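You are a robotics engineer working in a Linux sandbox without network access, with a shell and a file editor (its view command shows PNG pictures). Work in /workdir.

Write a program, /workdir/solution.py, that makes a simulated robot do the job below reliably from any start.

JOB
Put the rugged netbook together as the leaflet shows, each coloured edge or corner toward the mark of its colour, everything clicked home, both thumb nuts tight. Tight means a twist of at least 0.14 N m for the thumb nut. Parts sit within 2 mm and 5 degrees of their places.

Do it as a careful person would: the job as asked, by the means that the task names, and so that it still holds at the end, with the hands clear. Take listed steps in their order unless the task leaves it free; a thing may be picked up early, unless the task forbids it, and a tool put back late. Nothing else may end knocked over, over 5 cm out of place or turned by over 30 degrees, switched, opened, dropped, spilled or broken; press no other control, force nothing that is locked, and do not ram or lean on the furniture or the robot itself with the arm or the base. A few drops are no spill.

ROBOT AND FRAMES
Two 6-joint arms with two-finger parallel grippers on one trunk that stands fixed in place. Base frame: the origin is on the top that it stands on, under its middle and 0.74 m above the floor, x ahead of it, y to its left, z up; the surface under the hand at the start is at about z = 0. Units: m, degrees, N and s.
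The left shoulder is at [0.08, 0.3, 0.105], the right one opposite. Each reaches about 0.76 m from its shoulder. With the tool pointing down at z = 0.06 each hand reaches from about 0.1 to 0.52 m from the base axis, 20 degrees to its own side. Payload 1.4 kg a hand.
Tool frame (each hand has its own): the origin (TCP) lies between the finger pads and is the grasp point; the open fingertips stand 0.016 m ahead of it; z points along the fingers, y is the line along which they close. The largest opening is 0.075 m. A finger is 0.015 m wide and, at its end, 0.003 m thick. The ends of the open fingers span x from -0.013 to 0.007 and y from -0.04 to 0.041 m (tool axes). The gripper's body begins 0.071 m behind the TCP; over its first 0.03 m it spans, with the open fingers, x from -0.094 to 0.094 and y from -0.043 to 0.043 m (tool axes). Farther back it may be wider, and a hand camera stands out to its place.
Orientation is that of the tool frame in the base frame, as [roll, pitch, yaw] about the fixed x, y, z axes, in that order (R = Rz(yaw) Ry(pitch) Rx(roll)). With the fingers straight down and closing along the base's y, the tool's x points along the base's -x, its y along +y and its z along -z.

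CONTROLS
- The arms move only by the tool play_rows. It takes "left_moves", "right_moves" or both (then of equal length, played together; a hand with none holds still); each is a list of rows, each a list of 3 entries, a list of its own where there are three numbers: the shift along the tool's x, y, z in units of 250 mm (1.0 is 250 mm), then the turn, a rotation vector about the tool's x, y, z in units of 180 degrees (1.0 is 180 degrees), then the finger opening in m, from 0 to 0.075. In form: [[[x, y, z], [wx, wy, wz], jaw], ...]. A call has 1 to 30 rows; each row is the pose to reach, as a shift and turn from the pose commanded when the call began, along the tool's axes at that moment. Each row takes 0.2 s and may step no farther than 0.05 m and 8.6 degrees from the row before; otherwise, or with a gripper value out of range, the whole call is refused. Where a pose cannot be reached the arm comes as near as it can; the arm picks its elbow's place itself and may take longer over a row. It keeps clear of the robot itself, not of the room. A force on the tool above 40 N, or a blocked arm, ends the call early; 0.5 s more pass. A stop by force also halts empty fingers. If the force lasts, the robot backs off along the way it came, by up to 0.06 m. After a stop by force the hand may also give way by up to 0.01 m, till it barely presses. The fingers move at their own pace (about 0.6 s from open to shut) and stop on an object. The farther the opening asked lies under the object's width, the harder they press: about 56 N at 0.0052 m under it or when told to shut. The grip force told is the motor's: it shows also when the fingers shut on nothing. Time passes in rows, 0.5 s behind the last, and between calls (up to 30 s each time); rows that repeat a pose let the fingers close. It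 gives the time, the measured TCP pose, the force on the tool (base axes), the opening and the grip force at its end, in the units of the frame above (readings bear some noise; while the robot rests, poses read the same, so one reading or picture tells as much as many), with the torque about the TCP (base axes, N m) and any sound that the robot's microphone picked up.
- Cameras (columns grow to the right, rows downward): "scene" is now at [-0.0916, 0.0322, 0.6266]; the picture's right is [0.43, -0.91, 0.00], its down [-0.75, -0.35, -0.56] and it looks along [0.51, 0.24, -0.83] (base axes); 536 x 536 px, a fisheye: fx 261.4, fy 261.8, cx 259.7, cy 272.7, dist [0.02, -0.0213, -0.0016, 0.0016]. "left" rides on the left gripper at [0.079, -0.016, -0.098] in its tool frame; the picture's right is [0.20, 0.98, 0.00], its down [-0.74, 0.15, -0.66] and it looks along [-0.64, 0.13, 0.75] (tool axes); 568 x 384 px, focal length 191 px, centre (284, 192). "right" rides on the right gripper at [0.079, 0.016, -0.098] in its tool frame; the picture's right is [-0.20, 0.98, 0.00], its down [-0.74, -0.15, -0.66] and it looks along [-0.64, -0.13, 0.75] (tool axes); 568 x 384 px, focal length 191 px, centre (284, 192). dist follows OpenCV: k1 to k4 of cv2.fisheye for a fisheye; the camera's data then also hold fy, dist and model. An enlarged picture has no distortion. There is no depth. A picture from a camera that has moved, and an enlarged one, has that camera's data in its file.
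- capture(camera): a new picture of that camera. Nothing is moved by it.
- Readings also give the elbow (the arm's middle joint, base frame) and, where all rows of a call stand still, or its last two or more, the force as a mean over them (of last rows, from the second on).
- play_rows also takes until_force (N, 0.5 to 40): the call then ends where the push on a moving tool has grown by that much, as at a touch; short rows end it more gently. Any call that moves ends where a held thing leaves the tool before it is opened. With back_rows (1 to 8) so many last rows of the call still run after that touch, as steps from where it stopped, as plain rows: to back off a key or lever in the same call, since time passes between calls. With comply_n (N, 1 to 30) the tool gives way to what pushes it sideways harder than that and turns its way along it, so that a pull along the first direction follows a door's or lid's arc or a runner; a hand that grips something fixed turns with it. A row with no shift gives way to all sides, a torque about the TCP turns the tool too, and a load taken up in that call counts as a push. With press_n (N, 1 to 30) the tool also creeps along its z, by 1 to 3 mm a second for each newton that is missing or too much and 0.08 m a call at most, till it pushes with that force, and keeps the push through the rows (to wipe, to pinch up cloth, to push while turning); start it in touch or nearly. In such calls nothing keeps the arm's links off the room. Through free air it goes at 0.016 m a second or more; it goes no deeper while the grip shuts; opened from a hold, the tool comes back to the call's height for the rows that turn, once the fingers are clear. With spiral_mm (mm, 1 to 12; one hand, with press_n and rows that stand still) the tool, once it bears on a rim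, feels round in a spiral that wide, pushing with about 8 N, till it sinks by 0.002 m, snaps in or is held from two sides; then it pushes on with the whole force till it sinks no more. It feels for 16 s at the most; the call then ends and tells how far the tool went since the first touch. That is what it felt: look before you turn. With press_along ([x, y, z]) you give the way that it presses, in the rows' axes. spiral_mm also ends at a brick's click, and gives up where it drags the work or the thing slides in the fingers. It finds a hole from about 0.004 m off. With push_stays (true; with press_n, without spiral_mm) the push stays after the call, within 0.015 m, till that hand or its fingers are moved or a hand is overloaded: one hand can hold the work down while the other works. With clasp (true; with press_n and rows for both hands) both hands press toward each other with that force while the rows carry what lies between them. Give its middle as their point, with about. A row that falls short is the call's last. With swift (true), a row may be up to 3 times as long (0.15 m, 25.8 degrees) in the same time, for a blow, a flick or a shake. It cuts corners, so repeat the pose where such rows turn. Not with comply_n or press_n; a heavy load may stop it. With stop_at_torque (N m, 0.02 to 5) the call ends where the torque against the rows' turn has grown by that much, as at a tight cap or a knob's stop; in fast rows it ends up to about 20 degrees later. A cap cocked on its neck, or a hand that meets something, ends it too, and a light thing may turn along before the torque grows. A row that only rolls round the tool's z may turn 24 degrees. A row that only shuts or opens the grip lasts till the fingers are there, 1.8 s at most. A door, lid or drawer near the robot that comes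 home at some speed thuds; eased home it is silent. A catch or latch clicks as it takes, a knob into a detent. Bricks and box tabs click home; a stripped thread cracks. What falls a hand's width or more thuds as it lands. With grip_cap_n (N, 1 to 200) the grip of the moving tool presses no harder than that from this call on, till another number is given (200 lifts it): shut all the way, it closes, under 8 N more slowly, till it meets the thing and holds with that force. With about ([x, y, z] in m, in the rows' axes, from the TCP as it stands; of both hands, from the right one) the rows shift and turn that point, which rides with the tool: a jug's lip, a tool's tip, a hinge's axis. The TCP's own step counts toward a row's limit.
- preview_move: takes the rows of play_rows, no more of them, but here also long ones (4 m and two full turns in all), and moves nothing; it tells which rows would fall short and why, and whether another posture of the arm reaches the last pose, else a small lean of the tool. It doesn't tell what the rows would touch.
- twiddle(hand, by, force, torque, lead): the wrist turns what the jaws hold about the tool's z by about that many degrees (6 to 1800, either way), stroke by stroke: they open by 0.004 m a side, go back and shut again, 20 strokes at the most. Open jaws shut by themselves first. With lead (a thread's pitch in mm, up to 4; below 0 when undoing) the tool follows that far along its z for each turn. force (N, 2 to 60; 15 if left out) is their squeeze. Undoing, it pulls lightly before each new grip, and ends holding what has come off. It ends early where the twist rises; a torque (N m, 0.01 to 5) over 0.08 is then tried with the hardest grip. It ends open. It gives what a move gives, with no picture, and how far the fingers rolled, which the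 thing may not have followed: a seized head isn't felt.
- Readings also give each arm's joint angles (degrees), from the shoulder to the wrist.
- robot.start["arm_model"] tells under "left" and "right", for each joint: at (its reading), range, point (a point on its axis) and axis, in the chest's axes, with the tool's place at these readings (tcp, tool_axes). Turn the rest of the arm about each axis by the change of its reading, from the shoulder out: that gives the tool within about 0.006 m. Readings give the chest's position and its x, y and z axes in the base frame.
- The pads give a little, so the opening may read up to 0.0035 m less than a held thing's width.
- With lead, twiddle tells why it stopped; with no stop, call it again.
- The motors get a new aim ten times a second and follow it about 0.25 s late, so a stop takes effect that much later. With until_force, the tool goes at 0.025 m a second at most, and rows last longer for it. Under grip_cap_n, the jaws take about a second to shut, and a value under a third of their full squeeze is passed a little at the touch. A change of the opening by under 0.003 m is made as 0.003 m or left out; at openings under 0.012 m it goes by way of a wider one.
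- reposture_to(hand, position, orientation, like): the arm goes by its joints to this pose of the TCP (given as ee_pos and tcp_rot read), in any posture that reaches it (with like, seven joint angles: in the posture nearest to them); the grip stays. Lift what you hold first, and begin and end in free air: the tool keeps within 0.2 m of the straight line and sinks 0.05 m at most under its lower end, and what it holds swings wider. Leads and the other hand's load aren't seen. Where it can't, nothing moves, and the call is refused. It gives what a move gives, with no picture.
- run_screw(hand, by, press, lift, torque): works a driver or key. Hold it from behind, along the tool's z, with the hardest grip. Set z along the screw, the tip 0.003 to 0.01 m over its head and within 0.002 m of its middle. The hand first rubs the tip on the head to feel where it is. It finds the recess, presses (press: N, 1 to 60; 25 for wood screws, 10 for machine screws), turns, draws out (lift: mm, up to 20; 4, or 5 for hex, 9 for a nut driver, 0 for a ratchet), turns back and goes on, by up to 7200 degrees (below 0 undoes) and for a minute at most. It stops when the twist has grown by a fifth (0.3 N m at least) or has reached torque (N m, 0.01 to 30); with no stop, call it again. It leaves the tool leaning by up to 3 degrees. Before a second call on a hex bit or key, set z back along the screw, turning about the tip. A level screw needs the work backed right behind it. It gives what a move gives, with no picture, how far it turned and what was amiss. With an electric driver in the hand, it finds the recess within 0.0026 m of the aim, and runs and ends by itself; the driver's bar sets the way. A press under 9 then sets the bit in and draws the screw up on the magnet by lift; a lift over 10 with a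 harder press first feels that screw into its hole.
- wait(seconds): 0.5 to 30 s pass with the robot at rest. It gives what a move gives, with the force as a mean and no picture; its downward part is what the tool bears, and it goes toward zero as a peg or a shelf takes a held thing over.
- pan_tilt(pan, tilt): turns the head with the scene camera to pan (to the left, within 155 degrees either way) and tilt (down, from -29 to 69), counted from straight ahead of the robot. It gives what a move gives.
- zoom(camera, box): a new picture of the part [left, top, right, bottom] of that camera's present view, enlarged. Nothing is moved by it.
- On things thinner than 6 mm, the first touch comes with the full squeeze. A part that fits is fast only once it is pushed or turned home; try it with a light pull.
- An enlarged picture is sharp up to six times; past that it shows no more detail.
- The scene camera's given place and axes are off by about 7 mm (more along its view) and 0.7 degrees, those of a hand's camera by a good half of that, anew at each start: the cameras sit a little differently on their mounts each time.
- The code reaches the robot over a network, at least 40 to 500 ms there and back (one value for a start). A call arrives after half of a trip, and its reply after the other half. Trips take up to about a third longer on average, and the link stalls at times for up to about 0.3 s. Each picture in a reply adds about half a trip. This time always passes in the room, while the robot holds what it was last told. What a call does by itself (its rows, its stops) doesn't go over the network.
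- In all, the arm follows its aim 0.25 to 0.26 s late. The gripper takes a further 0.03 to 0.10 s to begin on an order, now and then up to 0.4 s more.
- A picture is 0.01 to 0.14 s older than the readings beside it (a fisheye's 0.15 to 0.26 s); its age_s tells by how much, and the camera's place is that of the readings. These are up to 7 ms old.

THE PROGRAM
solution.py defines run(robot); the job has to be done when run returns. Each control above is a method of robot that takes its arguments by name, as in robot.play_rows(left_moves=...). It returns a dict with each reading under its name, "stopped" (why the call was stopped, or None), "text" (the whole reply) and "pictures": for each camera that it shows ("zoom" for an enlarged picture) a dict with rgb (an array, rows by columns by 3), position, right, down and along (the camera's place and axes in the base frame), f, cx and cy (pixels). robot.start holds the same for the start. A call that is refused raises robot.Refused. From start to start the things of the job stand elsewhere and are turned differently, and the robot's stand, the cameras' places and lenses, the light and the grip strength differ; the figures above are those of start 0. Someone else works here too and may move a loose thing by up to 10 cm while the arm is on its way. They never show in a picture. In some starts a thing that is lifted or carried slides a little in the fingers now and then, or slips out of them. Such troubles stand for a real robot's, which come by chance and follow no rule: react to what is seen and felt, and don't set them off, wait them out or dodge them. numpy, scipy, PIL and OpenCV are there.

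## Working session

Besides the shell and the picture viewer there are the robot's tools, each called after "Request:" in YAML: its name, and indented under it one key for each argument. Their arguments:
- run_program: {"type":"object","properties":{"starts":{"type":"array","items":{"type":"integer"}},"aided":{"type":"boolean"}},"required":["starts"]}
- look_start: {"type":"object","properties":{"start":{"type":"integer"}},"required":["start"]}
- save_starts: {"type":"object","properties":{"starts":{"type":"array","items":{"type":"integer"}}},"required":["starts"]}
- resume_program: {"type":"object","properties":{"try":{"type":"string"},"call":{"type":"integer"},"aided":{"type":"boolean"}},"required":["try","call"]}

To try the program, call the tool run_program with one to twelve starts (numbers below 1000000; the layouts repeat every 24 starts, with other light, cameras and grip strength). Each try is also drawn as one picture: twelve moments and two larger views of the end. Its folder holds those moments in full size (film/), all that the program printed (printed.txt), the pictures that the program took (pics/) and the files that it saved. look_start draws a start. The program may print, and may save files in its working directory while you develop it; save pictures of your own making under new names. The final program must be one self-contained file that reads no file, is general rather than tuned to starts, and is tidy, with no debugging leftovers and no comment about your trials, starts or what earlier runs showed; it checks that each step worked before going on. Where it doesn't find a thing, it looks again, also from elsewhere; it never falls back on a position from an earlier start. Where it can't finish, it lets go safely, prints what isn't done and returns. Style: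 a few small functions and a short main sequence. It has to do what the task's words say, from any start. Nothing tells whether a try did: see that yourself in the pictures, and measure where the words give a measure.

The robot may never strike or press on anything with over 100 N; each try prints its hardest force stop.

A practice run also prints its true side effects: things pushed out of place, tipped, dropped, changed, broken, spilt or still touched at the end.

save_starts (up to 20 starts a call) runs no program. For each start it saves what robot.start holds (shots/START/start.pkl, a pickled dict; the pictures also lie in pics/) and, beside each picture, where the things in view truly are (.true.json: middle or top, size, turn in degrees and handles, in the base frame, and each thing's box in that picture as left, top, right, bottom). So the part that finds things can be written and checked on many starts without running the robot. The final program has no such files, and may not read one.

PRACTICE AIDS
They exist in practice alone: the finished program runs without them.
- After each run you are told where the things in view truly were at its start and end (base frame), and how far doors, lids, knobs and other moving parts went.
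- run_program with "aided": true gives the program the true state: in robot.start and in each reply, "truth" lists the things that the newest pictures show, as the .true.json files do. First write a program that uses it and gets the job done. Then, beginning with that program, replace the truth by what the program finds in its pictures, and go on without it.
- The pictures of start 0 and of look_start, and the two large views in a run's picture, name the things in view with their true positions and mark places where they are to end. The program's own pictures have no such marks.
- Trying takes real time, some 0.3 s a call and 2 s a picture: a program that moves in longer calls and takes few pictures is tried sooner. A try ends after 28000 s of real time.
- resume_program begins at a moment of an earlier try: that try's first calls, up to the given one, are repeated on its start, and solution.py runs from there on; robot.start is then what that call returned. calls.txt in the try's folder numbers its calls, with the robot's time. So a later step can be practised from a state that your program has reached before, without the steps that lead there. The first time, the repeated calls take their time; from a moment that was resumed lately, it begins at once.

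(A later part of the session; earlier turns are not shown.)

```bash
cd /workdir/dev; cat arm.py
```

```text
from shapes import *
from devlog import log, show, U


# ---------------------------------------------------------------- the arms
# An arm's six angles: heading, upper arm, forearm and wrist pitch, wrist lean, roll. The hand's frame lies between
# the ends of the fingertips, with z up along the fingers, y along their closing line and the camera toward -x.

AXES = np.array([[0, 0, 1], [0, 1, 0], [0, 1, 0], [0, 1, 0], [1, 0, 0], [0, 0, 1]], float)
HAND_IN_TOOL = pose((1 * MM, 0, 16 * MM), np.diag([-1.0, 1, -1]))
STIFFNESS = np.array([80, 80, 80, 10, 10, 10])
PLAY = np.radians([0.32, 1.05, 0.9, 0.72, 0.86, 0.72])
WIDE, CRUISE, SHOULDER_TORQUE, WRIST_TORQUE = 0.075, 0.065, 11.2, 3.2
PARKED = np.radians([0, -40, 85, -135, 0, 0])
STRETCH, FOLD = np.radians([18, 130])

# Balls round the gripper, the camera, its stalk and its line of sight: x, y, z in the hand's frame and radius.
GRIPPER = MM * np.array([[44, 0, 115, 62], [20, 30, 85, 30], [20, -30, 85, 30], [74, 32, 102, 27], [74, -32, 102, 27],
                         [45, 0, 170, 45], [-82, 16, 117, 22], [-82, -16, 117, 22], [-45, 0, 160, 25], [-26, 0, 38, 3],
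                         [-52, 0, 76, 3]])


class Mishap(Exception):
    """A step didn't work."""


def ball_gap(balls, obstacles):
    """The least gap between the balls and the obstacles, which are (shape, pose) pairs."""
    return min((shape.gaps(apply(inv(place), balls[:, :3])) - balls[:, 3]).min() for shape, place in obstacles)


class Chain:
    """The geometry of one arm."""

    def __init__(self, start, side):
        model, used = start['arm_model'][side], [0, 1, 3, 4, 5, 6]
        points, axes = np.array(model['point'])[used] + start['chest position'], np.array(model['axis'])[used]
        hand = pose(np.add(model['tcp'], start['chest position']), np.array(model['tool_axes']).T) @ HAND_IN_TOOL
        wrist = points[5] + axes[5] * (axes[5] @ (points[4] - points[5]))
        lengths = np.linalg.norm(np.diff([*points[1:4], wrist], axis=0), axis=1)
        self.links = np.array([[*points[0, :2], points[1, 2]], [np.linalg.norm((points[1] - points[0])[:2]), 0, 0],
                               UP * lengths[0], UP * lengths[1], -UP * lengths[2], 0 * UP, -apply(inv(hand), wrist)])
        self.rest = self.angles(hand)
        signs = np.sign((self.jacobian(self.rest)[3:].T * axes).sum(1))
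        ranges = np.array(model['range'])[used] - np.array(model['at'])[used, None]
        self.limits = np.sort(self.rest[:, None] + signs[:, None] * np.radians(ranges)).T

    def frames(self, angles):
        steps = [pose(link, turn(axis * angle)) for link, axis, angle in zip(self.links, AXES, angles)]
        return np.array(list(accumulate([*steps, pose(self.links[6])], np.matmul)))

    def hand(self, angles):
        return self.frames(angles)[-1]

    def jacobian(self, angles):
        frames = self.frames(angles)
        axes = (frames[:6, :3, :3] @ AXES[:, :, None])[:, :, 0]
        return np.c_[np.cross(axes, frames[6, :3, 3] - frames[:6, :3, 3]), axes].T

    def angles(self, hand):
        """The angles for one hand pose or an array of them; NaN where the arm is too short."""
        x, y, z = np.moveaxis(hand[..., :3, 3] - hand[..., :3, :3] @ self.links[6] - self.links[0], -1, 0)
        heading = np.arctan2(y, x)
        cos, sin = np.cos(heading)[..., None], np.sin(heading)[..., None]
        ahead, aside = cos * hand[..., 0, :3] + sin * hand[..., 1, :3], cos * hand[..., 1, :3] - sin * hand[..., 0, :3]
        pitch = np.arctan2(ahead[..., 2], hand[..., 2, 2])
        upper, fore, drop = self.links[2:5, 2]
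        out, high = np.hypot(x, y) - self.links[1, 0] - drop * np.sin(pitch), z - drop * np.cos(pitch)
        bend = (out ** 2 + high ** 2 - upper ** 2 - fore ** 2) / (2 * upper * fore)
        elbow = np.arccos(np.where(np.abs(bend) < 1, bend, np.nan))
        shoulder = np.arctan2(out, high) - np.arctan2(fore * np.sin(elbow), upper + fore * np.cos(elbow))
        return np.stack([heading, shoulder, elbow, pitch - shoulder - elbow, -np.arcsin(np.clip(aside[..., 2], -1, 1)),
                         np.arctan2(aside[..., 0], aside[..., 1])], -1)

    def room(self, angles):
        """How many degrees the angles keep from their limits, from a straight elbow and from a folded one."""
        elbow = angles[..., 2:3]
        spare = np.concatenate([angles - self.limits[0], self.limits[1] - angles, elbow - STRETCH, FOLD - elbow], -1)
        return np.degrees(np.nan_to_num(spare.min(-1), nan=-1))


class Arm:
    """One arm with its camera. Poses are the hand's true ones; angles are those that the motors read."""

    def __init__(self, robot, side, furniture):
        self.robot, self.side, self.chain, self.furniture = robot, side, Chain(robot.start, side), furniture
        self.offsets, self.gains, self.drift = np.zeros(6), np.ones(6), np.eye(4)
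        self.play, self.sag = PLAY.copy(), np.zeros(6)
        self.jaw, self.clicked, self.clarity = WIDE, False, 0
        self.held = self.hold = self.grasp = None
        self.base = flat(*self.chain.links[0, :2])
        self.body = [(MAST_ROOM, np.eye(4)), (BASE_ROOM, flat(*self.base[:2, 3] * [1, -1]))]
        self.inward = -np.sign(self.base[1, 3])
        self.ready = self.solve(self.base @ flat(0, 0, 0.1, 10 * self.inward) @ flat(0.28))
        self.read(robot.start)
        self.command = self.angles
        self.mount = self.told_mount = inv(self.hand()) @ View(robot.start['pictures'][side]).told

    def listen(self, reply):
        heard = str(reply.get('heard'))
        self.clicked = 'snap' in heard or self.clicked and 'pop' not in heard

    def read(self, reply):
        self.reply, self.width = reply, reply[self.side + '_width']
        log('reply', reply)
        self.listen(reply)
        rotation = Rotation.from_euler('xyz', reply[self.side + '_tcp_rot'], degrees=True).as_matrix()
        self.angles = self.chain.angles(pose(reply[self.side + '_ee_pos'], rotation) @ HAND_IN_TOOL)

    def bent(self, angles):
        return self.chain.rest + self.offsets + self.gains * (angles - self.chain.rest)

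    def hand(self, angles=None):
        return self.drift @ self.chain.hand(self.bent(self.angles if angles is None else angles))

    def solve(self, hand):
        return self.chain.rest + (self.chain.angles(inv(self.drift) @ hand) - self.chain.rest - self.offsets) / self.gains

    def room(self, hand):
        """How many degrees the joints keep from their limits at these poses, and the camera from the arm's base.

        The arm can't swing past the mast, so its heading has a limit there.
        """
        angles, camera = self.solve(hand), (hand @ np.r_[GRIPPER[6, :3] * [1, 0, 1], 1])[..., :2] - self.base[:2, 3]
        return np.minimum.reduce([self.chain.room(angles), 95 - self.inward * np.degrees(angles[..., 0]),
                                  (np.linalg.norm(camera, axis=-1) - 0.1) / (2 * MM)])

    def balls(self, angles, loaded=True):
        """Balls that enclose the forearm, the wrist and the gripper, and points on the fingers' ends and the load."""
        *_, elbow, wrist, lean, _, hand = self.drift @ self.chain.frames(self.bent(angles))
        links = np.r_[np.linspace(elbow[:3, 3], wrist[:3, 3], 5), [lean[:3, 3]]]
        points = [[0, self.jaw / 2, 0], [0, -self.jaw / 2, 0]]
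        if self.held and loaded:
            points = np.r_[points, apply(inv(self.grasp), self.held.shape.edges[::10, :3])]
        return np.r_[np.c_[links, np.full(6, 0.05)], np.c_[apply(hand, GRIPPER[:, :3]), GRIPPER[:, 3]],
                     np.c_[apply(hand, points), np.zeros(len(points))]]

    def space(self, balls):
        """The least gap between these balls and the furniture or the robot itself."""
        return ball_gap(balls, [*self.furniture, *self.body])

    def rows(self, steps):
        """These angles as the robot's rows, which count from the last command."""
        origin = self.chain.hand(self.command) @ inv(HAND_IN_TOOL)
        moves = [between(origin, self.chain.hand(step) @ inv(HAND_IN_TOOL)) for step in steps]
        return {self.side + '_moves': [[(move[:3] / 0.25).tolist(), (move[3:] / np.pi).tolist(), float(self.jaw)] for move in moves]}

    def permitted(self, way):
        """Whether the robot, which keeps the arm off its own body, would go this way with a little to spare."""
        way = np.array(way)[np.linspace(0, len(way) - 1, 24).astype(int)] + np.radians([2 * self.inward, 0, 1, 0, 0, 0])
        if self.polar(way[-1])[1] > 0.16 and ball_gap(np.concatenate([self.balls(angles) for angles in way]), self.body) > 0:
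            return True
        steps = np.r_[np.linspace(self.command, way[0], 7)[1:], way]
        reply = self.robot.preview_move(**self.rows(steps))['text']
        log('preview', self.side, np.degrees(way[-1]), reply[:200])
        return 'would meet' not in reply

    def send(self, commands, rests=2, **options):
        """Plays the commanded angles as rows."""
        steps = [self.command]
        for command in commands:
            command = np.clip(command, *(self.chain.limits + [[0.01], [-0.01]]))
            gap = between(self.chain.hand(steps[-1]), self.chain.hand(command))
            count = int(max(np.linalg.norm(gap[:3]) / 0.042, np.linalg.norm(gap[3:]) / 0.13)) + 1
            steps += list(np.linspace(steps[-1], command, count + 1)[1:])
        steps = steps[1:] + steps[-1:] * rests
        for first in range(0, len(steps), 30):
            self.read(self.robot.play_rows(**self.rows(steps[first:first + 30]), **options))
            self.command = steps[first:first + 30][-1]
            trouble = self.reply['stopped'] or next((key for key in self.reply if 'out of reach' in key), None)
            if trouble:
                self.restart(self.reach(flat(z=0.01) @ self.hand()))
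                raise Mishap(f'the {self.side} arm was stopped: {trouble}')

    def restart(self, angles):
        """Goes to these angles by an absolute command, since a stop of either arm leaves the last one unknown."""
        tool = self.chain.hand(angles) @ inv(HAND_IN_TOOL)
        turned = Rotation.from_matrix(tool[:3, :3]).as_euler('xyz', degrees=True)
        self.read(self.robot.reposture_to(hand=self.side, position=tool[:3, 3].tolist(), orientation=turned.tolist()))
        self.command = angles

    def friction(self, angles):
        """How far each joint trails its command; at the shoulder that grows with the arm's outreach."""
        return self.play * [1, np.clip(-self.chain.jacobian(angles)[2, 1] / 0.33, 0.5, 1.5), 1, 1, 1, 1]

    def bear(self, angles, push=0):
        """Allows for the weight of the held part at this posture, and for a push that the hand is to give."""
        self.sag = (UP * (self.held.weight if self.held else 0) + push) @ self.chain.jacobian(angles)[:3] / STIFFNESS

    def follow(self, path, rests=3, ease=False):
        """Leads the joints through these angles, each commanded ahead by its friction; returns the ways they last went.

        With ease, the last row takes that lead off again.
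        """
        at, commands, way = self.angles, [], np.zeros(6)
        for angles in path:
            moving, lead = np.abs(angles - at) > np.radians(0.1), self.friction(angles)
            turned = np.where(moving, np.sign(angles - at), way)
            if (turned != way).any() and len(path) > 1:
                commands.append(at + self.sag + turned * lead * 0.8)
            at, way = np.where(moving, angles, at), turned
            commands.append(at + self.sag + way * lead)
        before = self.angles  #D
        self.send(commands + commands[-1:] * (rests - ease) + [at + self.sag] * ease, 0)
        log('move', self.side, int(ease), *[np.degrees(v).round(2).tolist() for v in (at, at - before, at - self.angles, way / 57.3, self.play, self.sag)])
        return way

    def adjust(self, path):
        """Makes a short move in free air, and learns from how far the joints miss its end."""
        moved = np.abs(path[-1] - self.angles) > 0.004
        way = self.follow(path, ease=True)
        miss = np.clip(path[-1] - self.angles, -0.02, 0.02) * moved
        small = np.clip(miss, -0.005, 0.005)
        self.play = np.clip(self.play + 0.15 * way * small + 0.02 * (PLAY - self.play), 0.6 * PLAY, 1.4 * PLAY)
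        self.sag = np.clip(self.sag + 0.6 * miss - 0.45 * small, -0.025, 0.025)

    def reach(self, hand):
        """The angles for this pose or, where a joint can't follow, for its place with the least lean in or out."""
        across = np.cross(unit((hand[:3, 3] - self.base[:3, 3]) * [1, 1, 0]), UP)
        leans = sorted(range(-20, 70), key=abs)
        angles = self.solve(np.array([pose(hand[:3, 3], turn(across * np.radians(lean)) @ hand[:3, :3]) for lean in leans]))
        room = self.chain.room(angles * [1, 1, 1, 1, 1, 0])
        return angles[np.argmax(room > min(2, room.max() - 0.1))]

    def polar(self, angles):
        """The hand's bearing from the arm's base, its distance and height, its turn from that bearing and its lean."""
        hand = inv(self.base) @ self.hand(angles)
        x, y, z = hand[:3, 3]
        yaw, pitch, roll = Rotation.from_matrix(hand[:3, :3]).as_euler('ZYX')
        twist = angles[5] + (yaw - np.arctan2(y, x) - angles[5] + np.pi) % (2 * np.pi) - np.pi
        return np.array([np.arctan2(y, x), np.hypot(x, y), z, twist, pitch, roll])

    def passing(self, polar):
        """The angles for a pose on the way, raised so far that the hand and its load clear all that lies about."""
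        bearing, distance, height, twist, pitch, roll = polar
        hand = self.base @ flat(yaw=np.degrees(bearing)) @ pose(
            (distance, 0, height), Rotation.from_euler('ZYX', [twist, pitch, roll]).as_matrix())
        for _ in range(2):
            balls = self.balls(self.reach(hand))
            hand[2, 3] += max(CRUISE - (balls[:, 2] - 0.7 * balls[:, 3]).min(), 0)
        return self.reach(hand)

    def route(self, first, last):
        """A way between two postures that rises, swings over and comes down; and its gap to the furniture."""
        ends, best = [self.polar(first), self.polar(last)], (-np.inf, None)
        for outmost, farthest, extra in ((0.05, 0.42, 0), (0.05, 0.33, 0), (-1.5, 0.33, 0), (0.05, 0.36, 0.05), (0.05, 0.27, 0.03)):
            stops = ends[:]
            if best[1] or np.abs((ends[1] - ends[0]) * [1, 3, 0, 0.5, 0.5, 0.5]).max() > 0.2:
                inner = np.sort(self.inward * np.array([outmost, 1.15]))
                stops[1:1] = [np.r_[np.clip(bearing, *inner), np.clip(distance, 0.27, farthest), CRUISE + extra, rest]
                              for bearing, distance, _, *rest in ends]
            way = [self.passing(polar) for a, b in zip(stops, stops[1:]) for polar in np.linspace(
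                a, b, int(np.abs((b - a) * [1.4, 4, 0, 1, 1, 1]).max() / 0.12) + 2)[1:]]
            way = [self.passing(ends[0]), *way]
            gap = self.space(np.concatenate([self.balls(angles) for angles in way]))
            if gap > best[0] + 2 * MM:
                best = gap, [*self.straight(first, way[0]), *way[1:], *self.straight(way[-1], last)]
            if gap > 0.01:
                break
        return best

    def straight(self, first, last, step=0.018):
        """Angles along the straight line between two postures."""
        here, way = self.hand(first), between(self.hand(first), self.hand(last))
        count = int(np.linalg.norm(way[:3]) / step) + 1
        return [self.reach(nudge(here, way * k / count)) for k in range(1, count)] + [last]

    def travel(self, angles):
        if self.hand()[2, 3] > 0.25:
            self.restart(self.ready)
        _, way = self.route(self.angles, angles)
        log('route', _ * 1e3, len(way))
        self.bear(angles)
        self.follow(way, ease=True)

    def park(self):
        """Folds the arm upward, out of the other arm's way and the scene camera's sight."""
        if self.hand()[2, 3] < 0.25:
            self.travel(self.ready)
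            self.follow([PARKED], rests=0)

    def line(self, hand):
        """Angles for a slow move along a straight line to this pose."""
        return self.straight(self.angles, self.reach(hand), 0.006)

    def rise(self, height, rests=1):
        self.bear(self.angles)
        self.follow(self.line(flat(z=height) @ self.hand()), rests)

    def rise_to(self, height):
        """Raises the hand to this height at least: straight up and then, as far as that falls short, by the shoulder."""
        if self.hand()[2, 3] < height - 3 * MM:
            self.rise(height - self.hand()[2, 3], rests=3)
        for _ in range(2):
            if self.hand()[2, 3] < height - 4 * MM:
                log('short', (height - self.hand()[2, 3]) * 1e3)
                self.swing(height + 2 * MM)

    def swung(self, angles, height):
        """The angles with the shoulder alone turned so far that the hand is at this height."""
        angles = angles.copy()
        for _ in range(3):
            angles[1] += (height - self.hand(angles)[2, 3]) / self.chain.jacobian(angles)[2, 1]
        return angles

    def swing(self, height):
        """Brings the hand to this height by the shoulder alone, which leaves the other joints held by their friction."""
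        count = int(abs(height - self.hand()[2, 3]) / 0.005) + 1
        self.follow(np.linspace(self.angles, self.swung(self.angles, height), count + 1)[1:])

    def trim(self, height):
        """Corrects the hand's height by elbow and wrist, as the shoulder moves in jumps when the arm is far out."""
        goal = np.r_[self.hand()[:2, 3], height]
        for tolerance in np.linspace(0.8, 1.6, 5) * MM:
            miss = goal - self.hand()[:3, 3]
            if abs(miss[2]) < tolerance:
                return
            elbow, wrist = np.linalg.lstsq(self.chain.jacobian(self.angles)[:3, 2:4], np.maximum(miss, -3 * MM), rcond=None)[0]
            aim = self.angles + [0, 0, elbow + np.sign(elbow) * 0.0015, wrist, 0, 0]
            self.follow([aim], ease=True)
            self.sag[2] = np.clip(self.sag[2] + np.clip(0.6 * (aim[2] - self.angles[2]), -0.007, 0.007), -0.02, 0.02)
            log('trim', miss * 1e3, (height - self.hand()[2, 3]) * 1e3)

    def strength(self, angles):
        """How hard the hand can press down in this posture before the shoulder or the wrist gives too far."""
        levers = self.chain.jacobian(angles)[2]
        return min(SHOULDER_TORQUE / abs(levers[1]), WRIST_TORQUE / np.linalg.norm(levers[3:5]))

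    def press(self, *forces):
        """Loads the joints so that the resting hand presses straight down, with each force in turn till a click."""
        last = 0
        for force in np.unique(np.minimum(forces, self.strength(self.angles))):
            resting = self.angles + self.sag + self.friction(self.angles) * [0, 1, 0, 0, 0, 0]
            load = -self.chain.jacobian(self.angles)[2] / STIFFNESS
            self.send([resting + load * step for step in np.linspace(last, force, int((force - last) / 5) + 2)[1:]])
            log('pressed', force, self.reply.get(self.side + '_mean force'), self.clicked, self.hand()[:3, 3] * 1e3)
            last = force
            if self.clicked:
                break
        self.send(np.linspace(self.command, self.angles + self.sag, int(last / 12) + 2)[1:], rests=1)

    def grip(self, opening, **options):
        """Moves the fingers, with the strain taken off the joints."""
        self.jaw = min(opening, WIDE)
        self.send([self.angles + self.sag], **options)

    def look(self, points=None, margin=0.0):
        """A picture by the hand's camera, enlarged till it just holds the points with a margin round them."""
        lens = self.robot.start['pictures'][self.side]
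        centre = half = middle = np.array([lens['cx'], lens['cy']])
        if points is not None:
            seen = apply(inv(self.hand() @ self.mount), points)
            corners = np.concatenate([(seen[:, :2] + k * margin) / np.maximum(seen[:, 2:], 0.02) for k in (1, -1)])
            corners = np.clip(centre + lens['f'] * corners, 0, 2 * centre)
            half = centre * np.clip((np.ptp(corners, axis=0) / (2 * centre)).max(), 0.2, 1)
            middle = np.clip((corners.min(0) + corners.max(0)) / 2, half, 2 * centre - half)
        if half[0] < 0.95 * centre[0]:
            reply = self.robot.zoom(camera=self.side, box=[*(middle - half).tolist(), *(middle + half).tolist()])
        else:
            reply = self.robot.capture(camera=self.side)
        self.listen(reply)
        log('truth', reply)
        view = View(*reply['pictures'].values())
        self.angles = self.chain.angles(view.told @ inv(self.told_mount))
        view.place, view.blind = self.hand() @ self.mount, [(fingers(self.width), inv(self.mount))]
        return view
```

```bash
cd /workdir/dev; cat plan.py
```

```text
from arm import *


# ---------------------------------------------------------------- what goes where, and how it can be held

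Kind = namedtuple('Kind', 'turns lever perch weight proud grips')
Seat = namedtuple('Seat', 'kind place entry')
Hold = namedtuple('Hold', 'strain arm key hand grasp width slack leeway')
Move = namedtuple('Move', 'strain start end')

# For each kind of part: how many turns leave it looking the same; how far out its guides lie and how high it is laid
# out (mm); its weight (N); how far above its seat it rests on its catch, if it has one (mm); and its grips as the place
# of the fingertips, the turn of the closing line from the part's y, and the width.
KINDS = {
    'fan': Kind(2, 30, 0, 0, 0, [(0, 0, 2.5, 0, 50), (0, 0, 2.5, 90, 50)]),
    'processor': Kind(1, 18, 12, 0, 0, [(0, 0, -1, 0, 35), (0, 0, -1, 90, 35)]),
    'heat sink': Kind(1, 28, 3, 1, 0, [(-6, 0, 0, 0, 40), (10, 0, 0, 0, 40), (0, -8, 0, 90, 60), (-48, 12, 1.5, 0, 7.5)]),
    'clip': Kind(2, 28, 12, 0, 2, [(0, 0, 0, 0, 10.8)]),
    'coin cell': Kind(24, 0, 12, 0, 1.5, [(0, 0, -1, 0, 20)]),
    'wireless card': Kind(1, 15, 12, 0, 2, [(0, 0, -1.2, 0, 26.9), (0, 0, -1.2, 90, 30)]),
    'memory': Kind(1, 34, 12, 0, 1.2, [(0, 0, -0.2, 0, 29.9), (0, 0, -0.2, 90, 67.8)]),
    'speaker': Kind(2, 24, 0, 0, 0, [(0, 0, 3.5, 0, 15.8), (0, 0, 3.5, 90, 56)]),
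    'inlet': Kind(1, 8, 0, 0, 0, [(0, -3, 7.5, 90, 13.6)]),
    'disk': Kind(1, 39, 0, 0.5, 0, [(0, 0, 2, 90, 54)]),
    'cover': Kind(1, 70, 0, 1.2, 0, [(0, 0, 4, 0, 13)]),
    'nut': Kind(24, 0, 0, 0, 4, [(0, 0, 2.5, 0, 19.6)]),
    'battery': Kind(1, 70, 0, 3, 5, [(0, 0, 16, 0, 47.4)]),
    'foot': Kind(24, 0, 0, 0, 0.5, [(0, 0, 5, 0, 18)]),
    'fingertips': Kind(1, 0, 0, 0, 0, [(0, 0, 0, 0, 0)]),
}
MAKESHIFTS = {'heat sink': [(-95.6, -27, 0, 90, 12.8)], 'inlet': [(0, 0, 4, 0, 15.7)], 'clip': [(0, 0, -0.5, 90, 65.8)]}
SKEWS = (0, -12, 12, -24, 24)

# The leaflet's order: the kind, its place in the netbook (mm and degrees) and the height at which its guides begin.
SEATS = [Seat(kind, flat(x * MM, y * MM, z * MM, yaw), entry * MM) for kind, x, y, z, yaw, entry in [
    ('fan', -77.9, 19.5, 0, 0, 7), ('processor', -16.05, 45.5, 2, 0, 4.7), ('heat sink', -16.05, 45.5, 5, 0, 14.4),
    ('clip', -16.05, 45.5, 10.5, 30.26, 14.4), ('coin cell', 33, 38.5, 2.45, 0, 6.2),
    ('wireless card', -80.1, -26.5, 2, 0, 4.7), ('memory', -4.05, -1.5, 2, 0, 4.7), ('memory', -4.05, -45.5, 2, 0, 4.7),
    ('speaker', -78, -55.5, 0, 0, 8), ('speaker', 78, -55.5, 0, 0, 8), ('inlet', 92, 65.5, 0, 0, 4.7),
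    ('disk', 80, 9.5, 0, 0, 4.7), ('cover', 0, 0, 15, 0, 25), *[('nut', x, y, 17, 0, 25) for x, y in STUDS],
    ('battery', 0, 108, -3, 0, 14.8), *[('foot', x, y, RIM, 0, 18.4) for x, y in PEGS]]]


@lru_cache(None)
def grasps(kind):
    """Arrays of hand poses in the part's frame, of their widths, leans and skews, and of whether they are makeshifts.

    Each grip is taken from both sides and leans about the closing line. Makeshifts only serve to fetch a part nearer.
    """
    grips, turns = KINDS[kind].grips, KINDS[kind].turns
    found = [(flat(x * MM, y * MM, z * MM, yaw + side + skew) @ pose(rotation=turn([0, np.radians(lean), 0]))
              @ flat(-np.clip(lean / 25, -1, 1) * 5 * MM), width * MM, lean, np.radians(abs(skew)), skew != 0 or k >= len(grips))
             for k, (x, y, z, yaw, width) in enumerate(grips + MAKESHIFTS.get(kind, []))
             for side, lean, skew in product((0, 180), range(-45, 46, 5), SKEWS if turns < 3 and width < 55 else [0])]
    return [np.array(column) for column in zip(*found)]


def finger_gap(hand, opening, things):
    """The least gap between the fingers and the things, which are (shape, pose) pairs."""
    own, gaps = fingers(round(min(opening, WIDE), 3)), [0.01]
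    points = np.r_[own.edges[own.edges[:, 2] < 0.03][::2, :3], own.corners]
    for shape, place in things:
        relative = inv(place) @ hand
        if np.linalg.norm(relative[:2, 3]) < 0.08 + np.linalg.norm(shape.corners, axis=1).max():
            gaps += [shape.gaps(apply(relative, points)).min(), own.gaps(apply(inv(relative), shape.corners)).min()]
    return min(gaps)


def widest(hand, width, things):
    """An opening of the fingers that shares the free space between the part and the things round it."""
    gap = finger_gap(hand, width + 3 * MM, things)
    return next((width + spare for spare in np.array([18, 13, 9, 6]) * MM
                 if finger_gap(hand, width + spare, things) > min(spare / 4, gap - 0.1 * MM)), width + 4 * MM)


def holds(arms, kind, place, things, spare, lift=0.0, leeway=0.0, partners=None):
    """Yields the easiest way for each arm and grasp to hold a part at this place, with the jaws opened by spare.

    In the netbook, where the fingers may have to stay higher, lift tells by how much. With leeway, holds may be makeshifts
    and use up that much of the margin round the furniture. With partners, only their arms and grasps are tried.
    """
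    (poses, widths, leans, skews, makeshifts), turns, options, done = grasps(kind), KINDS[kind].turns, [], set()
    hands = np.array([place @ flat(yaw=360 * k / turns) @ poses for k in range(turns)])
    grazing = (leans < 0) * (2 if lift else 0.5)  # a hand that leans toward its camera sees the work at a flat angle
    leaning = (leans / 15) ** 2 * (1 + grazing + KINDS[kind].weight * (lift > 0))
    if kind == 'heat sink':  # its pipe is easier to take off the bench, and its plate steadier to set on the pins
        leaning += np.where(widths < 0.01, 4 * (lift > 0), (leans / 15) ** 2 + (widths / 0.038) ** 2 * (lift == 0))
    for arm in arms:
        angles = arm.solve(hands)
        room = np.minimum(arm.room(hands), arm.room(flat(z=0.02) @ hands) + 2)
        strains = 6 / np.maximum(room, 1) + leaning + np.maximum(0.8 - angles[..., 2], 0) * 7 + 8 * skews
        options += [(strains[k, n], arm, (arm.side, n), hands[k, n], angles[k, n]) for k, n in np.argwhere(room > 3)
                    if ((arm.side, n) in partners if partners is not None else leeway or not makeshifts[n])]
    for strain, arm, key, hand, angles in sorted(options, key=lambda o: o[0] + (partners[o[2]].strain if partners else 0)):
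        if key in done:
            continue
        grasp, width, skew, balls = poses[key[1]], widths[key[1]], skews[key[1]], arm.balls(angles, loaded=False)[:-2]
        slack, clearance = width / np.cos(skew) - width + 0.016 * np.tan(skew), (balls[:, 2] - balls[:, 3]).min()
        space = min(arm.space(balls), clearance) if clearance > 0 else -1
        gap = finger_gap(flat(z=lift) @ hand, width + slack + spare, things) if space > -leeway else 0
        if gap > 0.2 * MM and ball_gap(balls[balls[:, 3] > 0.01], things) > -5 * MM:
            crowding = 12 * MM / (gap + 2 * MM) + (0.01 / (space + 0.004) if space > 0 else 2.5 - 2 * space / MM)
            done.add(key)
            yield Hold(strain + crowding, arm, key, hand, grasp, width, slack, leeway)


@lru_cache(None)
def passable(arm, leeway, *angles):
    gap, way = arm.route(arm.ready, np.array(angles))
    return gap > -1.3 * leeway - 2 * MM and arm.permitted(way)


def reachable(hold):
    return passable(hold.arm, hold.leeway, *hold.arm.solve(hold.hand))


def paired(partners, others):
    """The first of the other holds whose partner of the same arm and grasp can be reached, as a move; or None."""
    return next((Move(partners[hold.key].strain + hold.strain, partners[hold.key], hold) for hold in others
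                 if hold.key in partners and reachable(partners[hold.key])), None)
```

```bash
cd /workdir/dev; cat work.py
```

```text
from survey import *


# ---------------------------------------------------------------- looking closely

def spin(kind):
    """Whether a turn of such a part about its upright shows; as a factor for the doubt about that turn."""
    return 0.001 if KINDS[kind].turns > 2 else 1


def measure(view, part, guess, doubt, others):
    """Fits the part near the guess or else askew; returns its place and the share of its edges that were seen."""
    place, share, _ = best_fit(view, part.shape, guess, doubt, others, (3, 2, 1, 0.6), 6)
    if share < 0.85:
        tilts = np.minimum(12, 0.45 / np.abs(part.shape.corners).max(0)[1::-1])
        doubt = spread((6, 6, 4), (*tilts, 1.5 * tilts.min() * spin(part.kind)))
        askew = best_fit(view, part.shape, guess @ flat(z=0.003), doubt, others, (5, 3, 2, 1, 0.6), 40 if share < 0.7 else 15)
        log('askew', share, askew[1], between(guess, askew[0]) * U)
        place, share, _ = askew if askew[1] > share + 0.15 else (place, share, _)
    return view.place @ place, share


def locate(job, arm, part, radius):
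    """Finds a part on the bench within radius of where it is thought to lie; returns the share of its edges seen."""
    view = arm.look(apply(part.place, part.shape.corners), radius + 0.008)
    guess, turns, tilt = inv(view.place) @ part.place, KINDS[part.kind].turns, 5 if part.kind == 'heat sink' else 0.7
    alike = 1
    if radius:
        yaws = [0] if turns > 2 else range(-12, 13, 4) if radius < 0.05 else range(0, 360 // turns, 6)
        alike, guess = search(view, part.shape, guess, radius, yaws, seen_from(view, job.screens(part.kind)))
        log('search', part.kind, radius, float(alike))
        if alike < 0.35:
            show('nofind', view, [(part.shape, guess)])
            return 0
    place, share = measure(view, part, guess, spread((6, 6, 5), (tilt, tilt, 4 * spin(part.kind))), view.blind)
    log('locate', part.kind, share, between(part.place, place) * U, place[:3, 3] * 1e3)
    log('TRUE', part.kind, place)
    show('locate', view, [(part.shape, inv(view.place) @ place)])
    if share < (0.45 if alike > 0.6 else 0.75):
        return 0
    part.place = place
    return share


def rummage(job, view, kind, target, radius, hunches=()):
    """Looks near the target, and at the poses of any hunches, for a part that may lie askew; returns it with a rating."""
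    shape, turns, found = SHAPES[kind], KINDS[kind].turns, []
    others, yaws = seen_from(view, [*job.furniture, *job.things()]), range(0, 360 // turns if turns < 3 else 1, 6)
    fits = [fit(view, shape, inv(view.place) @ hunch, spread(10, 4), others, (12, 8, 5, 3, 2, 1)) for hunch in hunches]
    guesses = [search(view, shape, inv(view.place) @ flat(*target[:2], height), radius, yaws, others, True)[1]
               for height in (0, 0.012, BOARD_HEIGHT + 0.004, BOARD_HEIGHT + 0.017)]
    for guess in guesses + [place for place, _, _ in sorted(fits, key=lambda found: -found[1])[:1]]:
        place, share = measure(view, Part(kind, guess), guess, spread((6, 6, 6), (5, 5, 5 * spin(kind))), others)
        alike, _ = search(view, shape, inv(view.place) @ place, 2 * MM, [0], others)
        log('rummage', kind, float(alike), share, place[:3, 3] * 1e3, yaw_of(place), place[:3, 2])
        found.append(((alike + share / 2) * (alike > 0.4 and share > 0.5), Part(kind, place)))
    return max(found, key=lambda pair: pair[0])


def register(job, arm, view, doubt):
    """Corrects the arm's idea of where its hand is by what the view shows of the netbook."""
    guess = inv(view.place) @ job.netbook
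    others = seen_from(view, [(part.shape, part.place) for part in job.loose if part is arm.held or job.in_netbook(part)])
    place, share, _ = fit(view, job.built, guess, spread(doubt, doubt / 6), others, (doubt + 2, doubt / 2 + 1.5, 1.5, 1))
    log('register', share, between(guess, place) * U)
    if share < 0.6:
        wider = fit(view, job.built, guess, spread(2 * doubt, doubt / 3), others, (2 * doubt + 2, 1.6 * doubt, doubt, 1.5, 1))
        log('register wider', wider[1], between(guess, wider[0]) * U)
        place, share = wider[:2] if wider[1] > share + 0.25 else (place, share)
    if share < (0.5 if doubt > 3 else 0.25):
        show('noreg', view, [(job.built, place)])
        raise Mishap("the netbook isn't seen where it stood")
    arm.drift = job.netbook @ inv(view.place @ place) @ arm.drift
    view.place = arm.hand() @ arm.mount


def regauge(job, arm, view, reach):
    """Measures how the held part sits between the fingers, where it may have slid."""
    part, closing, guess = arm.held, np.abs(arm.grasp[:3, 1]) > 0.7, inv(arm.grasp @ arm.mount)
    others, share = seen_from(view, [(job.built, job.netbook)]), -1
    for shift, pivot, tries in ((max(reach / 2, 1.5), reach, 8), (5, 8, 30)):
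        doubt = spread(np.where(closing, 0.3, shift), np.where(closing, pivot, shift / 8) * [1, 1, spin(part.kind)])
        if share < 0.6:
            found = best_fit(view, part.shape, guess, doubt, others, (min(pivot, 5), min(0.6 * pivot, 3), 1, 0.6, 0.6), tries, 0.7)
            log('regauge', found[1], between(guess, found[0]) * U)
            place, share = found[:2] if found[1] > share + 0.08 else (place, share)
    show('held', view, [(part.shape, place), (job.built, inv(view.place) @ job.netbook)])
    if share < 0.35:
        raise Mishap(f"the {part.kind} isn't seen between the fingers")
    arm.grasp, part.place = inv(arm.mount @ place), view.place @ place
    log('TRUE', part.kind, part.place)


def sight_load(job, arm, doubt):
    """Looks at the netbook and at the part that the hand holds over it."""
    arm.held.place = arm.hand() @ inv(arm.grasp)
    view = arm.look(apply(arm.held.place, arm.held.shape.corners), 0.2 if doubt > 3 else 0.04)
    register(job, arm, view, doubt)
    regauge(job, arm, view, max(doubt, 2))


def inspect(job, arm, part, doubt=2):
    """Measures where a part lies in the netbook."""
    view = arm.look(apply(part.place, part.shape.corners), 0.2 if doubt > 3 else 0.04)
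    register(job, arm, view, doubt)
    place, share = measure(view, part, inv(view.place) @ part.place, spread((3, 3, 2), (2, 2, 4 * spin(part.kind))),
                           seen_from(view, [(job.built, job.netbook)]))
    log('inspect', part.kind, share, between(part.place, place) * U)
    log('TRUE', part.kind, place)
    show('inspect', view, [(part.shape, inv(view.place) @ place), (job.built, inv(view.place) @ job.netbook)])
    if share < 0.4:
        job.lose(part)
        raise Mishap(f"the {part.kind} isn't seen where it was put")
    part.place = place


def misfit(kind, goal, place):
    """How far the part's guides lie to the side of the goal and how far above it, and the part's tilt."""
    off, lever, turns = between(goal, place), KINDS[kind].lever * MM, KINDS[kind].turns
    twist = (off[5] + np.pi / turns) % (2 * np.pi / turns) - np.pi / turns
    tilt = np.linalg.norm((inv(goal) @ place)[:2, 2] * [1, 0.3 if kind == 'battery' else 1])  # it may rock on its catch
    log('misfit', off * U)
    return np.linalg.norm(off[:2]) + lever * abs(twist) / 2, off[2] + lever * tilt / 2, tilt


# ---------------------------------------------------------------- taking parts and putting them down

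def settle(arm, goal, rise, tolerance, lever):
    """Corrects the posture until the shoulder alone would lower the hand to the goal; returns how far it was off."""
    errors = []
    for attempt in range(20):
        landing = arm.swung(arm.angles, goal[2, 3])
        miss = np.r_[goal[:3, 3] - arm.hand(landing)[:3, 3], turn_of(goal @ inv(arm.hand(landing)))]
        error = np.linalg.norm(miss[:2]) + abs(miss[5]) * lever * MM
        above, tilt = arm.hand()[2, 3] - goal[2, 3], np.degrees(np.linalg.norm(miss[3:5]))
        errors.append(error + max(above - 2 * rise, 0))
        log('align', attempt, miss * U, 'above', above * 1e3)
        posed = tilt < 1.5 + attempt / 10 and -4 * MM < above - rise < 5 * MM
        if posed and error < tolerance * (1 + attempt / 8):
            return errors[0]
        if attempt % 5 == 4 and min(errors[-3:]) > 1.5 * MM:  # it may be caught on something
            rise += 4 * MM
            arm.rise(rise - above + 4 * MM, rests=3)
        elif posed and error < 5 * MM:
            steps = np.linalg.solve(arm.chain.jacobian(landing)[np.ix_([2, 0, 1, 5], [1, 3, 4, 5])], miss[[2, 0, 1, 5]])
            arm.adjust([arm.angles + np.r_[0, 0, 0, steps[1:]]])
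        else:
            arm.adjust(arm.straight(arm.angles, arm.swung(arm.reach(goal), goal[2, 3] + rise), 0.008))
    raise Mishap(f"the {arm.side} hand doesn't settle")


def descend(arm, height):
    """Lowers the hand to about this height, the last bit in small steps, unless something is in the way."""
    if arm.hand()[2, 3] > height + 2 * MM:
        arm.swing(height + 2 * MM)
    for _ in range(6):
        if arm.hand()[2, 3] > height + 0.5 * MM:
            remaining = arm.swung(arm.angles, height) - arm.angles
            arm.send([arm.command + np.clip(0.7 * remaining, 0.0015, 0.005) * [0, 1, 0, 0, 0, 0]])


def take(job, arm, part, hold):
    """From above the part, brings the fingers round it and shuts them; for a thin part they go down to the bench."""
    goal, top = part.place @ hold.grasp, part.shape.corners[:, 2].max() - hold.grasp[2, 3]
    if abs(goal[2, 1]) < 0.14 and not job.in_netbook(part):  # both fingertips are to reach equally low
        goal = nudge(goal, np.r_[0, 0, 0, -goal[2, 1] / goal[2, 2], 0, 0])
    rise = max(top + 5 * MM, 8 * MM, BOARD_HEIGHT * job.in_netbook(part) + 0.018 - goal[2, 3])
    arm.jaw = min(widest(goal, hold.width + hold.slack, job.things(part)), WIDE)
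    arm.adjust(arm.line(flat(z=rise + 2 * MM) @ goal))
    settle(arm, goal, rise, 1.2 * MM, hold.width / MM / 2)
    touch = 1.5 * MM * (top < 5 * MM and not job.in_netbook(part) and not job.on_mat(part.place))
    arm.swing(goal[2, 3] + MM - touch)
    arm.trim(goal[2, 3] - touch)
    arm.grip(0.0)
    slip = between(hold.grasp, inv(part.place) @ arm.hand())
    log('gripped', slip * U, arm.width * 1e3, hold.width * 1e3, arm.reply[arm.side + '_grip_force'])
    if arm.width < 3 * MM and not job.in_netbook(part):
        job.lose(part)
    if not -5 * MM < arm.width - hold.width < 1.5 * MM + hold.slack or slip[2] > 6 * MM:
        raise Mishap(f"the fingers didn't close on the {part.kind} as they should")
    arm.held, arm.hold, arm.grasp = part, hold._replace(hand=arm.hand()), nudge(hold.grasp, slip * [1, 0, 1, 0, 1, 0])


def lift(job, arm):
    """Raises the held part, with a pull that stays light if the part is stuck in the netbook."""
    part, before = arm.held, arm.hand()
    arm.rise(0.02, rests=3)
    if job.in_netbook(part) and arm.hand()[2, 3] < before[2, 3] + 0.005:
        arm.follow(arm.line(before))
        release(job, arm)
        part.seated = arm.clicked = True
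        raise Mishap(f'the {part.kind} is fast already')


def strayed(hold, part):
    """How far the part lies from where the hold was planned for, with its turn counted in."""
    return np.linalg.norm(between(hold.hand @ inv(hold.grasp), part.place) * [1, 1, 1, 0.15, 0.15, 0.07])


def approach(job, arm, part, hold):
    """From above the hold, finds the part on the bench, if need be from higher up; returns whether it was seen."""
    share = locate(job, arm, part, 0.025)
    if not share or strayed(hold, part) > 0.02:
        arm.rise(0.05, rests=3)
        if not (locate(job, arm, part, 0.12) or share):
            return False
        share, job.loose = 0, [other for other in job.loose if other is part or other.kind != part.kind
                               or np.linalg.norm(between(other.place, part.place)[:2]) > 0.015]
    if strayed(hold, part) < 0.02 and (share < 0.8 or strayed(hold, part) > 0.008):
        arm.adjust(arm.line(flat(z=0.025) @ part.place @ hold.grasp))
        locate(job, arm, part, 0)
    return True


def pick(job, part, hold):
    """Goes to the part and takes it; returns False if it lies otherwise now, so that a new plan is needed."""
    arm = job.use(hold.arm)
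    arm.jaw, arm.drift, part.place = min(hold.width + hold.slack + 0.024, WIDE), np.eye(4), hold.hand @ inv(hold.grasp)
    arm.travel(arm.reach(flat(z=0.035) @ hold.hand))
    if job.in_netbook(part):
        inspect(job, arm, part, 5)
    elif not approach(job, arm, part, hold):
        job.lose(part)
        return False
    if strayed(hold, part) > 0.02:
        return False
    take(job, arm, part, hold)
    lift(job, arm)
    return True


def release(job, arm):
    """Opens the fingers as far as there is room, and rises."""
    part, arm.held = arm.held, None
    part.place = arm.hand() @ inv(arm.grasp)
    arm.grip(widest(arm.hand(), arm.width + 1.2 * MM, job.things(part)))
    arm.rise_to(arm.hand()[2, 3] + part.shape.corners[:, 2].max() - arm.grasp[2, 3] + 0.012)


def lay_down(job, arm, hand):
    """Puts the held part down on the bench, with the hand in this pose."""
    part, arm.drift = arm.held, np.eye(4)
    arm.travel(arm.reach(flat(z=0.014) @ hand))
    with suppress(Mishap):
        settle(arm, hand, 0.01, 1.5 * MM, 0)
    descend(arm, hand[2, 3] - 0.004)
    log('laid', between(hand, arm.hand()) * U)
    release(job, arm)
    part.place = flat(*part.place[:2, 3], (hand @ inv(arm.hold.grasp))[2, 3], yaw_of(part.place))


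# ---------------------------------------------------------------- setting parts into the netbook

FIRM = (10, 15, 20, 25, 30, 35)

# The battery goes into its tight bay one end first, bears on the wall there and lets the other end down. These are its
# shifts (mm) and tilts (degrees) from where it would lie level with the rim, each with the push that it is given (N).
TIPPING = [(pose(np.array(shift) * MM, turn([0, np.radians(tilt), 0])), np.array(push)) for *shift, tilt, push in [
    (-5, 2.5, 7, 4, (0, 0, 0)), (-5, 2.5, -2, 4, (0, 0, 0)), (1, 2.5, -2, 3.5, (2, 0, 0)), (1, 2.5, -5, 1.5, (3, 0, 0)),
    (1, 2.5, -9, 0, (3, 0, 0)), (0, 0, -10, 0, (0, -1.5, 0))]]


def wiggle(arm, reach):
    """Shakes the wrist a little, to help a part that rests on the edge of its guides to slide in."""
    ways = np.array([[1, 0, 1], [0, 1, -1], [-1, 0, 1], [0, -1, -1], [0.5, 0, 0.5], [0, 0.5, 0], [0, 0, 0]])
    arm.send([arm.command + np.r_[0, 0, 0, way * (arm.play[3:] + [reach, reach, 0.02])] for way in ways for _ in range(2)], rests=1)


def enter(arm, level, depth):
    """Lowers the held part into its guides, which begin so far above the hand's level at their bottom.

    Returns the angles at which the hand first came to rest.
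    """
    def above():
        return arm.hand()[2, 3] - level

    descend(arm, level + max(depth - 4 * MM, -0.5 * MM))
    touched = arm.angles
    log('touch', above() * 1e3, 'depth', depth * 1e3)
    for reach in (0.02, 0.04):
        if above() > max(depth - 2 * MM, 2.5 * MM):
            wiggle(arm, reach)
            log('wiggled', above() * 1e3, between(arm.hand(touched), arm.hand()) * U)
    if 2 * MM < above() < depth - 1.5 * MM:
        arm.rise(-above() - 2 * MM, rests=3)
        log('sunk', above() * 1e3)
    if above() > 1.5 * MM:
        arm.press(6)
        log('eased', above() * 1e3)
    if 3 * MM < above() < depth - 5 * MM:
        arm.press(*FIRM[:2])
        log('forced', above() * 1e3)
    return touched


def stop_for(job, arm, goal):
    """The pose above the goal in which the held part stops, on its catch or as the fingers can't go lower."""
    for height in np.arange(KINDS[arm.held.kind].proud, 20, 0.5) * MM:
        if finger_gap(flat(z=height) @ goal @ arm.grasp, arm.width + 1.2 * MM, job.things(arm.held)) > 0:
            break
    return flat(z=height) @ goal


def aim_at(job, arm, place, tolerance):
    """Brings the held part over this place, looking again after each correction."""
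    for look in range(4):
        sight_load(job, arm, 1.5 if look else 5)
        if settle(arm, place @ arm.grasp, 0.008, tolerance, KINDS[arm.held.kind].lever) < 2.5 * MM and look:
            return


def allowance_for(arm, entry, misses):
    """A shift of the aim that makes up for how far the landings so far missed it, and for the camera's error of depth.

    A part that rests on its guides is at a known height, so what the camera says beyond that is this error.
    """
    sight = arm.held.place[:3, 3] - (arm.hand() @ arm.mount)[:3, 3]
    error = np.clip(arm.held.place[2, 3] - entry[2, 3] + 0.5 * MM, -3 * MM, 3 * MM) * (len(misses) % 3 > 0)
    bias = np.clip(misses, -2.5 * MM, 2.5 * MM).sum(0) / (len(misses) + 0.6)
    return flat(*sight[:2] / sight[2] * error - bias)


def insert(job, seat, hold):
    """Carries the held part to its seat and sets it in, trying again till it clicks or is seen within its guides."""
    arm, goal, kind, allowance, misses = hold.arm, hold.hand @ inv(hold.grasp), KINDS[seat.kind], np.eye(4), []
    entry = flat(z=job.netbook[2, 3] + seat.entry - goal[2, 3]) @ goal
    (first, _), *later = [(entry @ step, push) for step, push in TIPPING] if seat.kind == 'battery' else [(entry, 0)]
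    arm.travel(arm.reach(flat(z=0.02) @ first @ arm.grasp))
    for attempt in range(3 if later else 6):
        aim_at(job, arm, allowance @ first, (1.5 if later else 0.6) * MM)
        stop = stop_for(job, arm, goal)
        depth = entry[2, 3] - stop[2, 3]
        if depth < -4.5 * MM:
            raise Mishap(f'the {seat.kind} is held too low')
        for place, push in later:
            arm.bear(arm.angles, goal[:3, :3] @ push)
            arm.follow(arm.line(place @ arm.grasp))
            log('tipped', between(entry, arm.hand() @ inv(arm.grasp)) * U, arm.reply.get(arm.side + '_mean force'))
            arm.bear(arm.angles)
        touched = enter(arm, (stop @ arm.grasp)[2, 3], depth)
        if job.clicked():
            return
        sight_load(job, arm, 1.5)
        aside, above, tilt = misfit(seat.kind, stop, arm.held.place)
        log('SEATED', attempt, aside * 1e3, above * 1e3, depth * 1e3)
        if seat.kind == 'foot' and aside < 3 * MM:
            arm.press(*FIRM[:2])
        limit = min(depth - max(2 - attempt / 3, 1) * MM, (3.5 + attempt / 3) * MM)
        limit = {'battery': (4.5 + attempt) * MM, 'foot': 2.2 * MM}.get(seat.kind, limit)
        inside = aside < 2.5 * MM and above < limit and tilt * kind.lever < 4
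        resting = aside < (1.2 + attempt / 4) * MM and above < max(depth, 0) + 1.5 * MM
        if job.clicked() or inside or resting and (seat.entry < 7 * MM or depth < 2 * MM):
            return
        if not later:
            misses.append((arm.hand(touched) @ inv(arm.grasp) - allowance @ entry)[:2, 3])
            allowance = allowance_for(arm, entry, misses)
        log('allowance', allowance[:2, 3] * 1e3, np.array(misses[-1:]) * 1e3)
        arm.rise_to(arm.hand()[2, 3] + max(depth - above, 0) + 0.012)
    raise Mishap(f"the {seat.kind} doesn't go into its seat")


def set_in(job, seat, hold):
    """Sets the held part into its seat and lets go."""
    part = hold.arm.held
    job.forget_clicks()
    insert(job, seat, hold)
    release(job, hold.arm)
    part.place, part.seated = flat(z=KINDS[seat.kind].proud * MM) @ hold.hand @ inv(hold.grasp), True


def hover(job, arm, part, hand):
    """Brings this arm's open hand to a pose over the part in the netbook, and measures where the part lies."""
    far = arm is not job.at_work or arm.hand()[2, 3] > 0.15 or np.abs(arm.reach(hand) - arm.angles).max() > 0.3
    if far:
        job.use(arm).jaw, arm.drift = 0.04, np.eye(4)
        arm.travel(arm.reach(hand))
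    inspect(job, arm, part, 5 if far else 2)


def push(arm, hand, rise, forces):
    """Presses with the shut fingertips where they would be in this pose, coming from that far above it."""
    arm.rise_to(hand[2, 3] + rise + 3 * MM)
    arm.grip(0.0)
    settle(arm, hand, rise, 1.5 * MM, 0)
    arm.swing(hand[2, 3] - 2 * MM)
    before = arm.hand()[2, 3] - hand[2, 3]  #D
    arm.press(*forces)
    log('PUSHED', before * 1e3, between(hand, arm.hand()) * U, arm.clicked)
    arm.rise(0.012)
    arm.jaw = 0.04
    arm.rise(0.012, rests=3)


def pushing_hold(job, part, goal, used):
    """A strong posture with room for the shut fingertips on the middle of the seated part, unlike those used before."""
    def strain(hold):
        angles = hold.arm.solve(hold.hand)
        way = np.abs(angles - hold.arm.angles).max() if hold.arm is job.at_work else 2
        alike = sum(np.abs(hold.hand - other.hand).max() < 0.4 for other in used)
        return hold.strain + way + 3 * alike + max(35 - hold.arm.strength(angles), 0) / 2 * bool(KINDS[part.kind].proud)

    top = 1 - part.shape.cast(UP, np.array([[0, 0, -1], [5 * MM, 0, -1]]))[0].min()
    return min((hold for yaw in range(0, 180, 15) for hold in holds(
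        job.arms, 'fingertips', goal @ flat(z=top, yaw=yaw), job.things(part), 0)), key=strain)


def secure(job, seat, part):
    """Pushes on the middle of the part till it has clicked or, if it has no catch, is seen to lie flat in its seat."""
    kind, goal, used = KINDS[seat.kind], job.netbook @ seat.place, []
    for pushes in range(5):
        if job.clicked():
            return
        hold = pushing_hold(job, part, goal, used)
        log('push', hold.arm.side, hold.strain, hold.arm.strength(hold.arm.solve(hold.hand)), yaw_of(inv(goal) @ hold.hand))
        hover(job, hold.arm, part, flat(z=kind.proud * MM + 0.022) @ hold.hand)
        aside, above, tilt = misfit(seat.kind, goal, part.place)
        square = aside < 2.2 * MM and above < (kind.proud + 2.2) * MM and tilt < np.radians(3)
        log('CHECK', seat.kind, aside * 1e3, above * 1e3, np.degrees(tilt), square)
        if square and not kind.proud and (pushes or above < MM):
            return
        if aside > 3.5 * MM or tilt * kind.lever > 4 + kind.proud or pushes > 1 + 2 * square:
            break
        firm = bool(kind.proud and (square or pushes))
        push(hold.arm, hold.hand, max(above, 0) + 0.008, FIRM if firm else FIRM[:1])
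        used += [hold] * firm
    part.seated = False
    raise Mishap(f"the {seat.kind} doesn't lie in its seat")


# ---------------------------------------------------------------- the thumb nuts

TIGHT = 0.26  # N m as read, of which the joints' friction makes up about 0.07


def stroke_for(job, place):
    """The arm that can turn a nut at this place the farthest, and the hand's poses for that clockwise stroke."""
    hands, runs = np.array([place @ flat(z=3 * MM, yaw=-yaw) @ flat(-2 * MM) for yaw in range(0, 720, 7)]), []
    for arm in job.arms:
        angles = arm.solve(hands)
        clear = np.minimum(arm.room(hands), arm.room(flat(z=0.015) @ hands)) > 4
        clear[clear] = [arm.space(arm.balls(posture)) > 5 * MM for posture in angles[clear]]
        runs += [(arm, hands[first:last]) for first, last in np.flatnonzero(np.diff(np.r_[0, clear, 0])).reshape(-1, 2)]
    return max(runs, key=lambda run: len(run[1]))


def turn_nut(arm, hands, squeeze):
    """Gives a nut one stroke, piece by piece; returns whether the wrist felt it tight.

    The fingers slide on a tight nut, so their squeeze limits the twist.
    """
    postures = arm.solve(hands)
    now = np.abs(postures[:, 5] - arm.angles[5]).argmin()
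    arm.follow([*arm.solve(flat(z=2 * MM) @ hands[now::-1]), postures[0]], ease=True)
    arm.trim(hands[0, 2, 3])
    arm.grip(0.0, grip_cap_n=squeeze, rests=4)
    for piece in np.array_split(postures[1:], len(hands) // 4):
        if not 0.016 < arm.width < 0.022:
            raise Mishap("the fingers aren't round the nut")
        arm.follow(piece, rests=1)
        twist = arm.reply[arm.side + '_torque'][2]
        log('TW', twist, arm.width * 1e3, arm.reply[arm.side + '_grip_force'], (arm.hand() - hands[0])[2, 3] * 1e3)
        if twist > TIGHT:
            break
    arm.grip(0.04, grip_cap_n=200)
    return twist > TIGHT


def tighten(job, seat, part):
    """Turns the nut down until it has been felt to be tight in two strokes, and is seen to be down."""
    goal, felt = job.netbook @ seat.place, 0
    arm, hands = stroke_for(job, goal)
    log('STROKE', arm.side, 7 * (len(hands) - 1))
    hover(job, arm, part, flat(z=0.022) @ hands[0])
    for squeeze in (36, 36, 36, 42, 48, 56):
        aside, height, _ = misfit('nut', goal, part.place)
        log('NUT', felt, aside * 1e3, height * 1e3)
        if aside > 3 * MM:
            part.seated = False
            raise Mishap("the nut isn't on its stud")
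        if felt > 1 and height < 2 * MM:
            return
        arm.jaw, felt = 0.04, min(felt, 1)
        try:
            for _ in range(230 // len(hands)):
                felt += felt < 2 and turn_nut(arm, hands, squeeze)
        except Mishap as trouble:
            print(trouble)
            log('MISHAP nut', trouble)
            arm.grip(0.04, grip_cap_n=200)
        part.place = goal @ flat(z=0 if felt else max(height - 3.5 * MM, 0))
        arm.rise_to(goal[2, 3] + 0.024)
        inspect(job, arm, part, 4)
    raise Mishap("the nut doesn't get tight")
```

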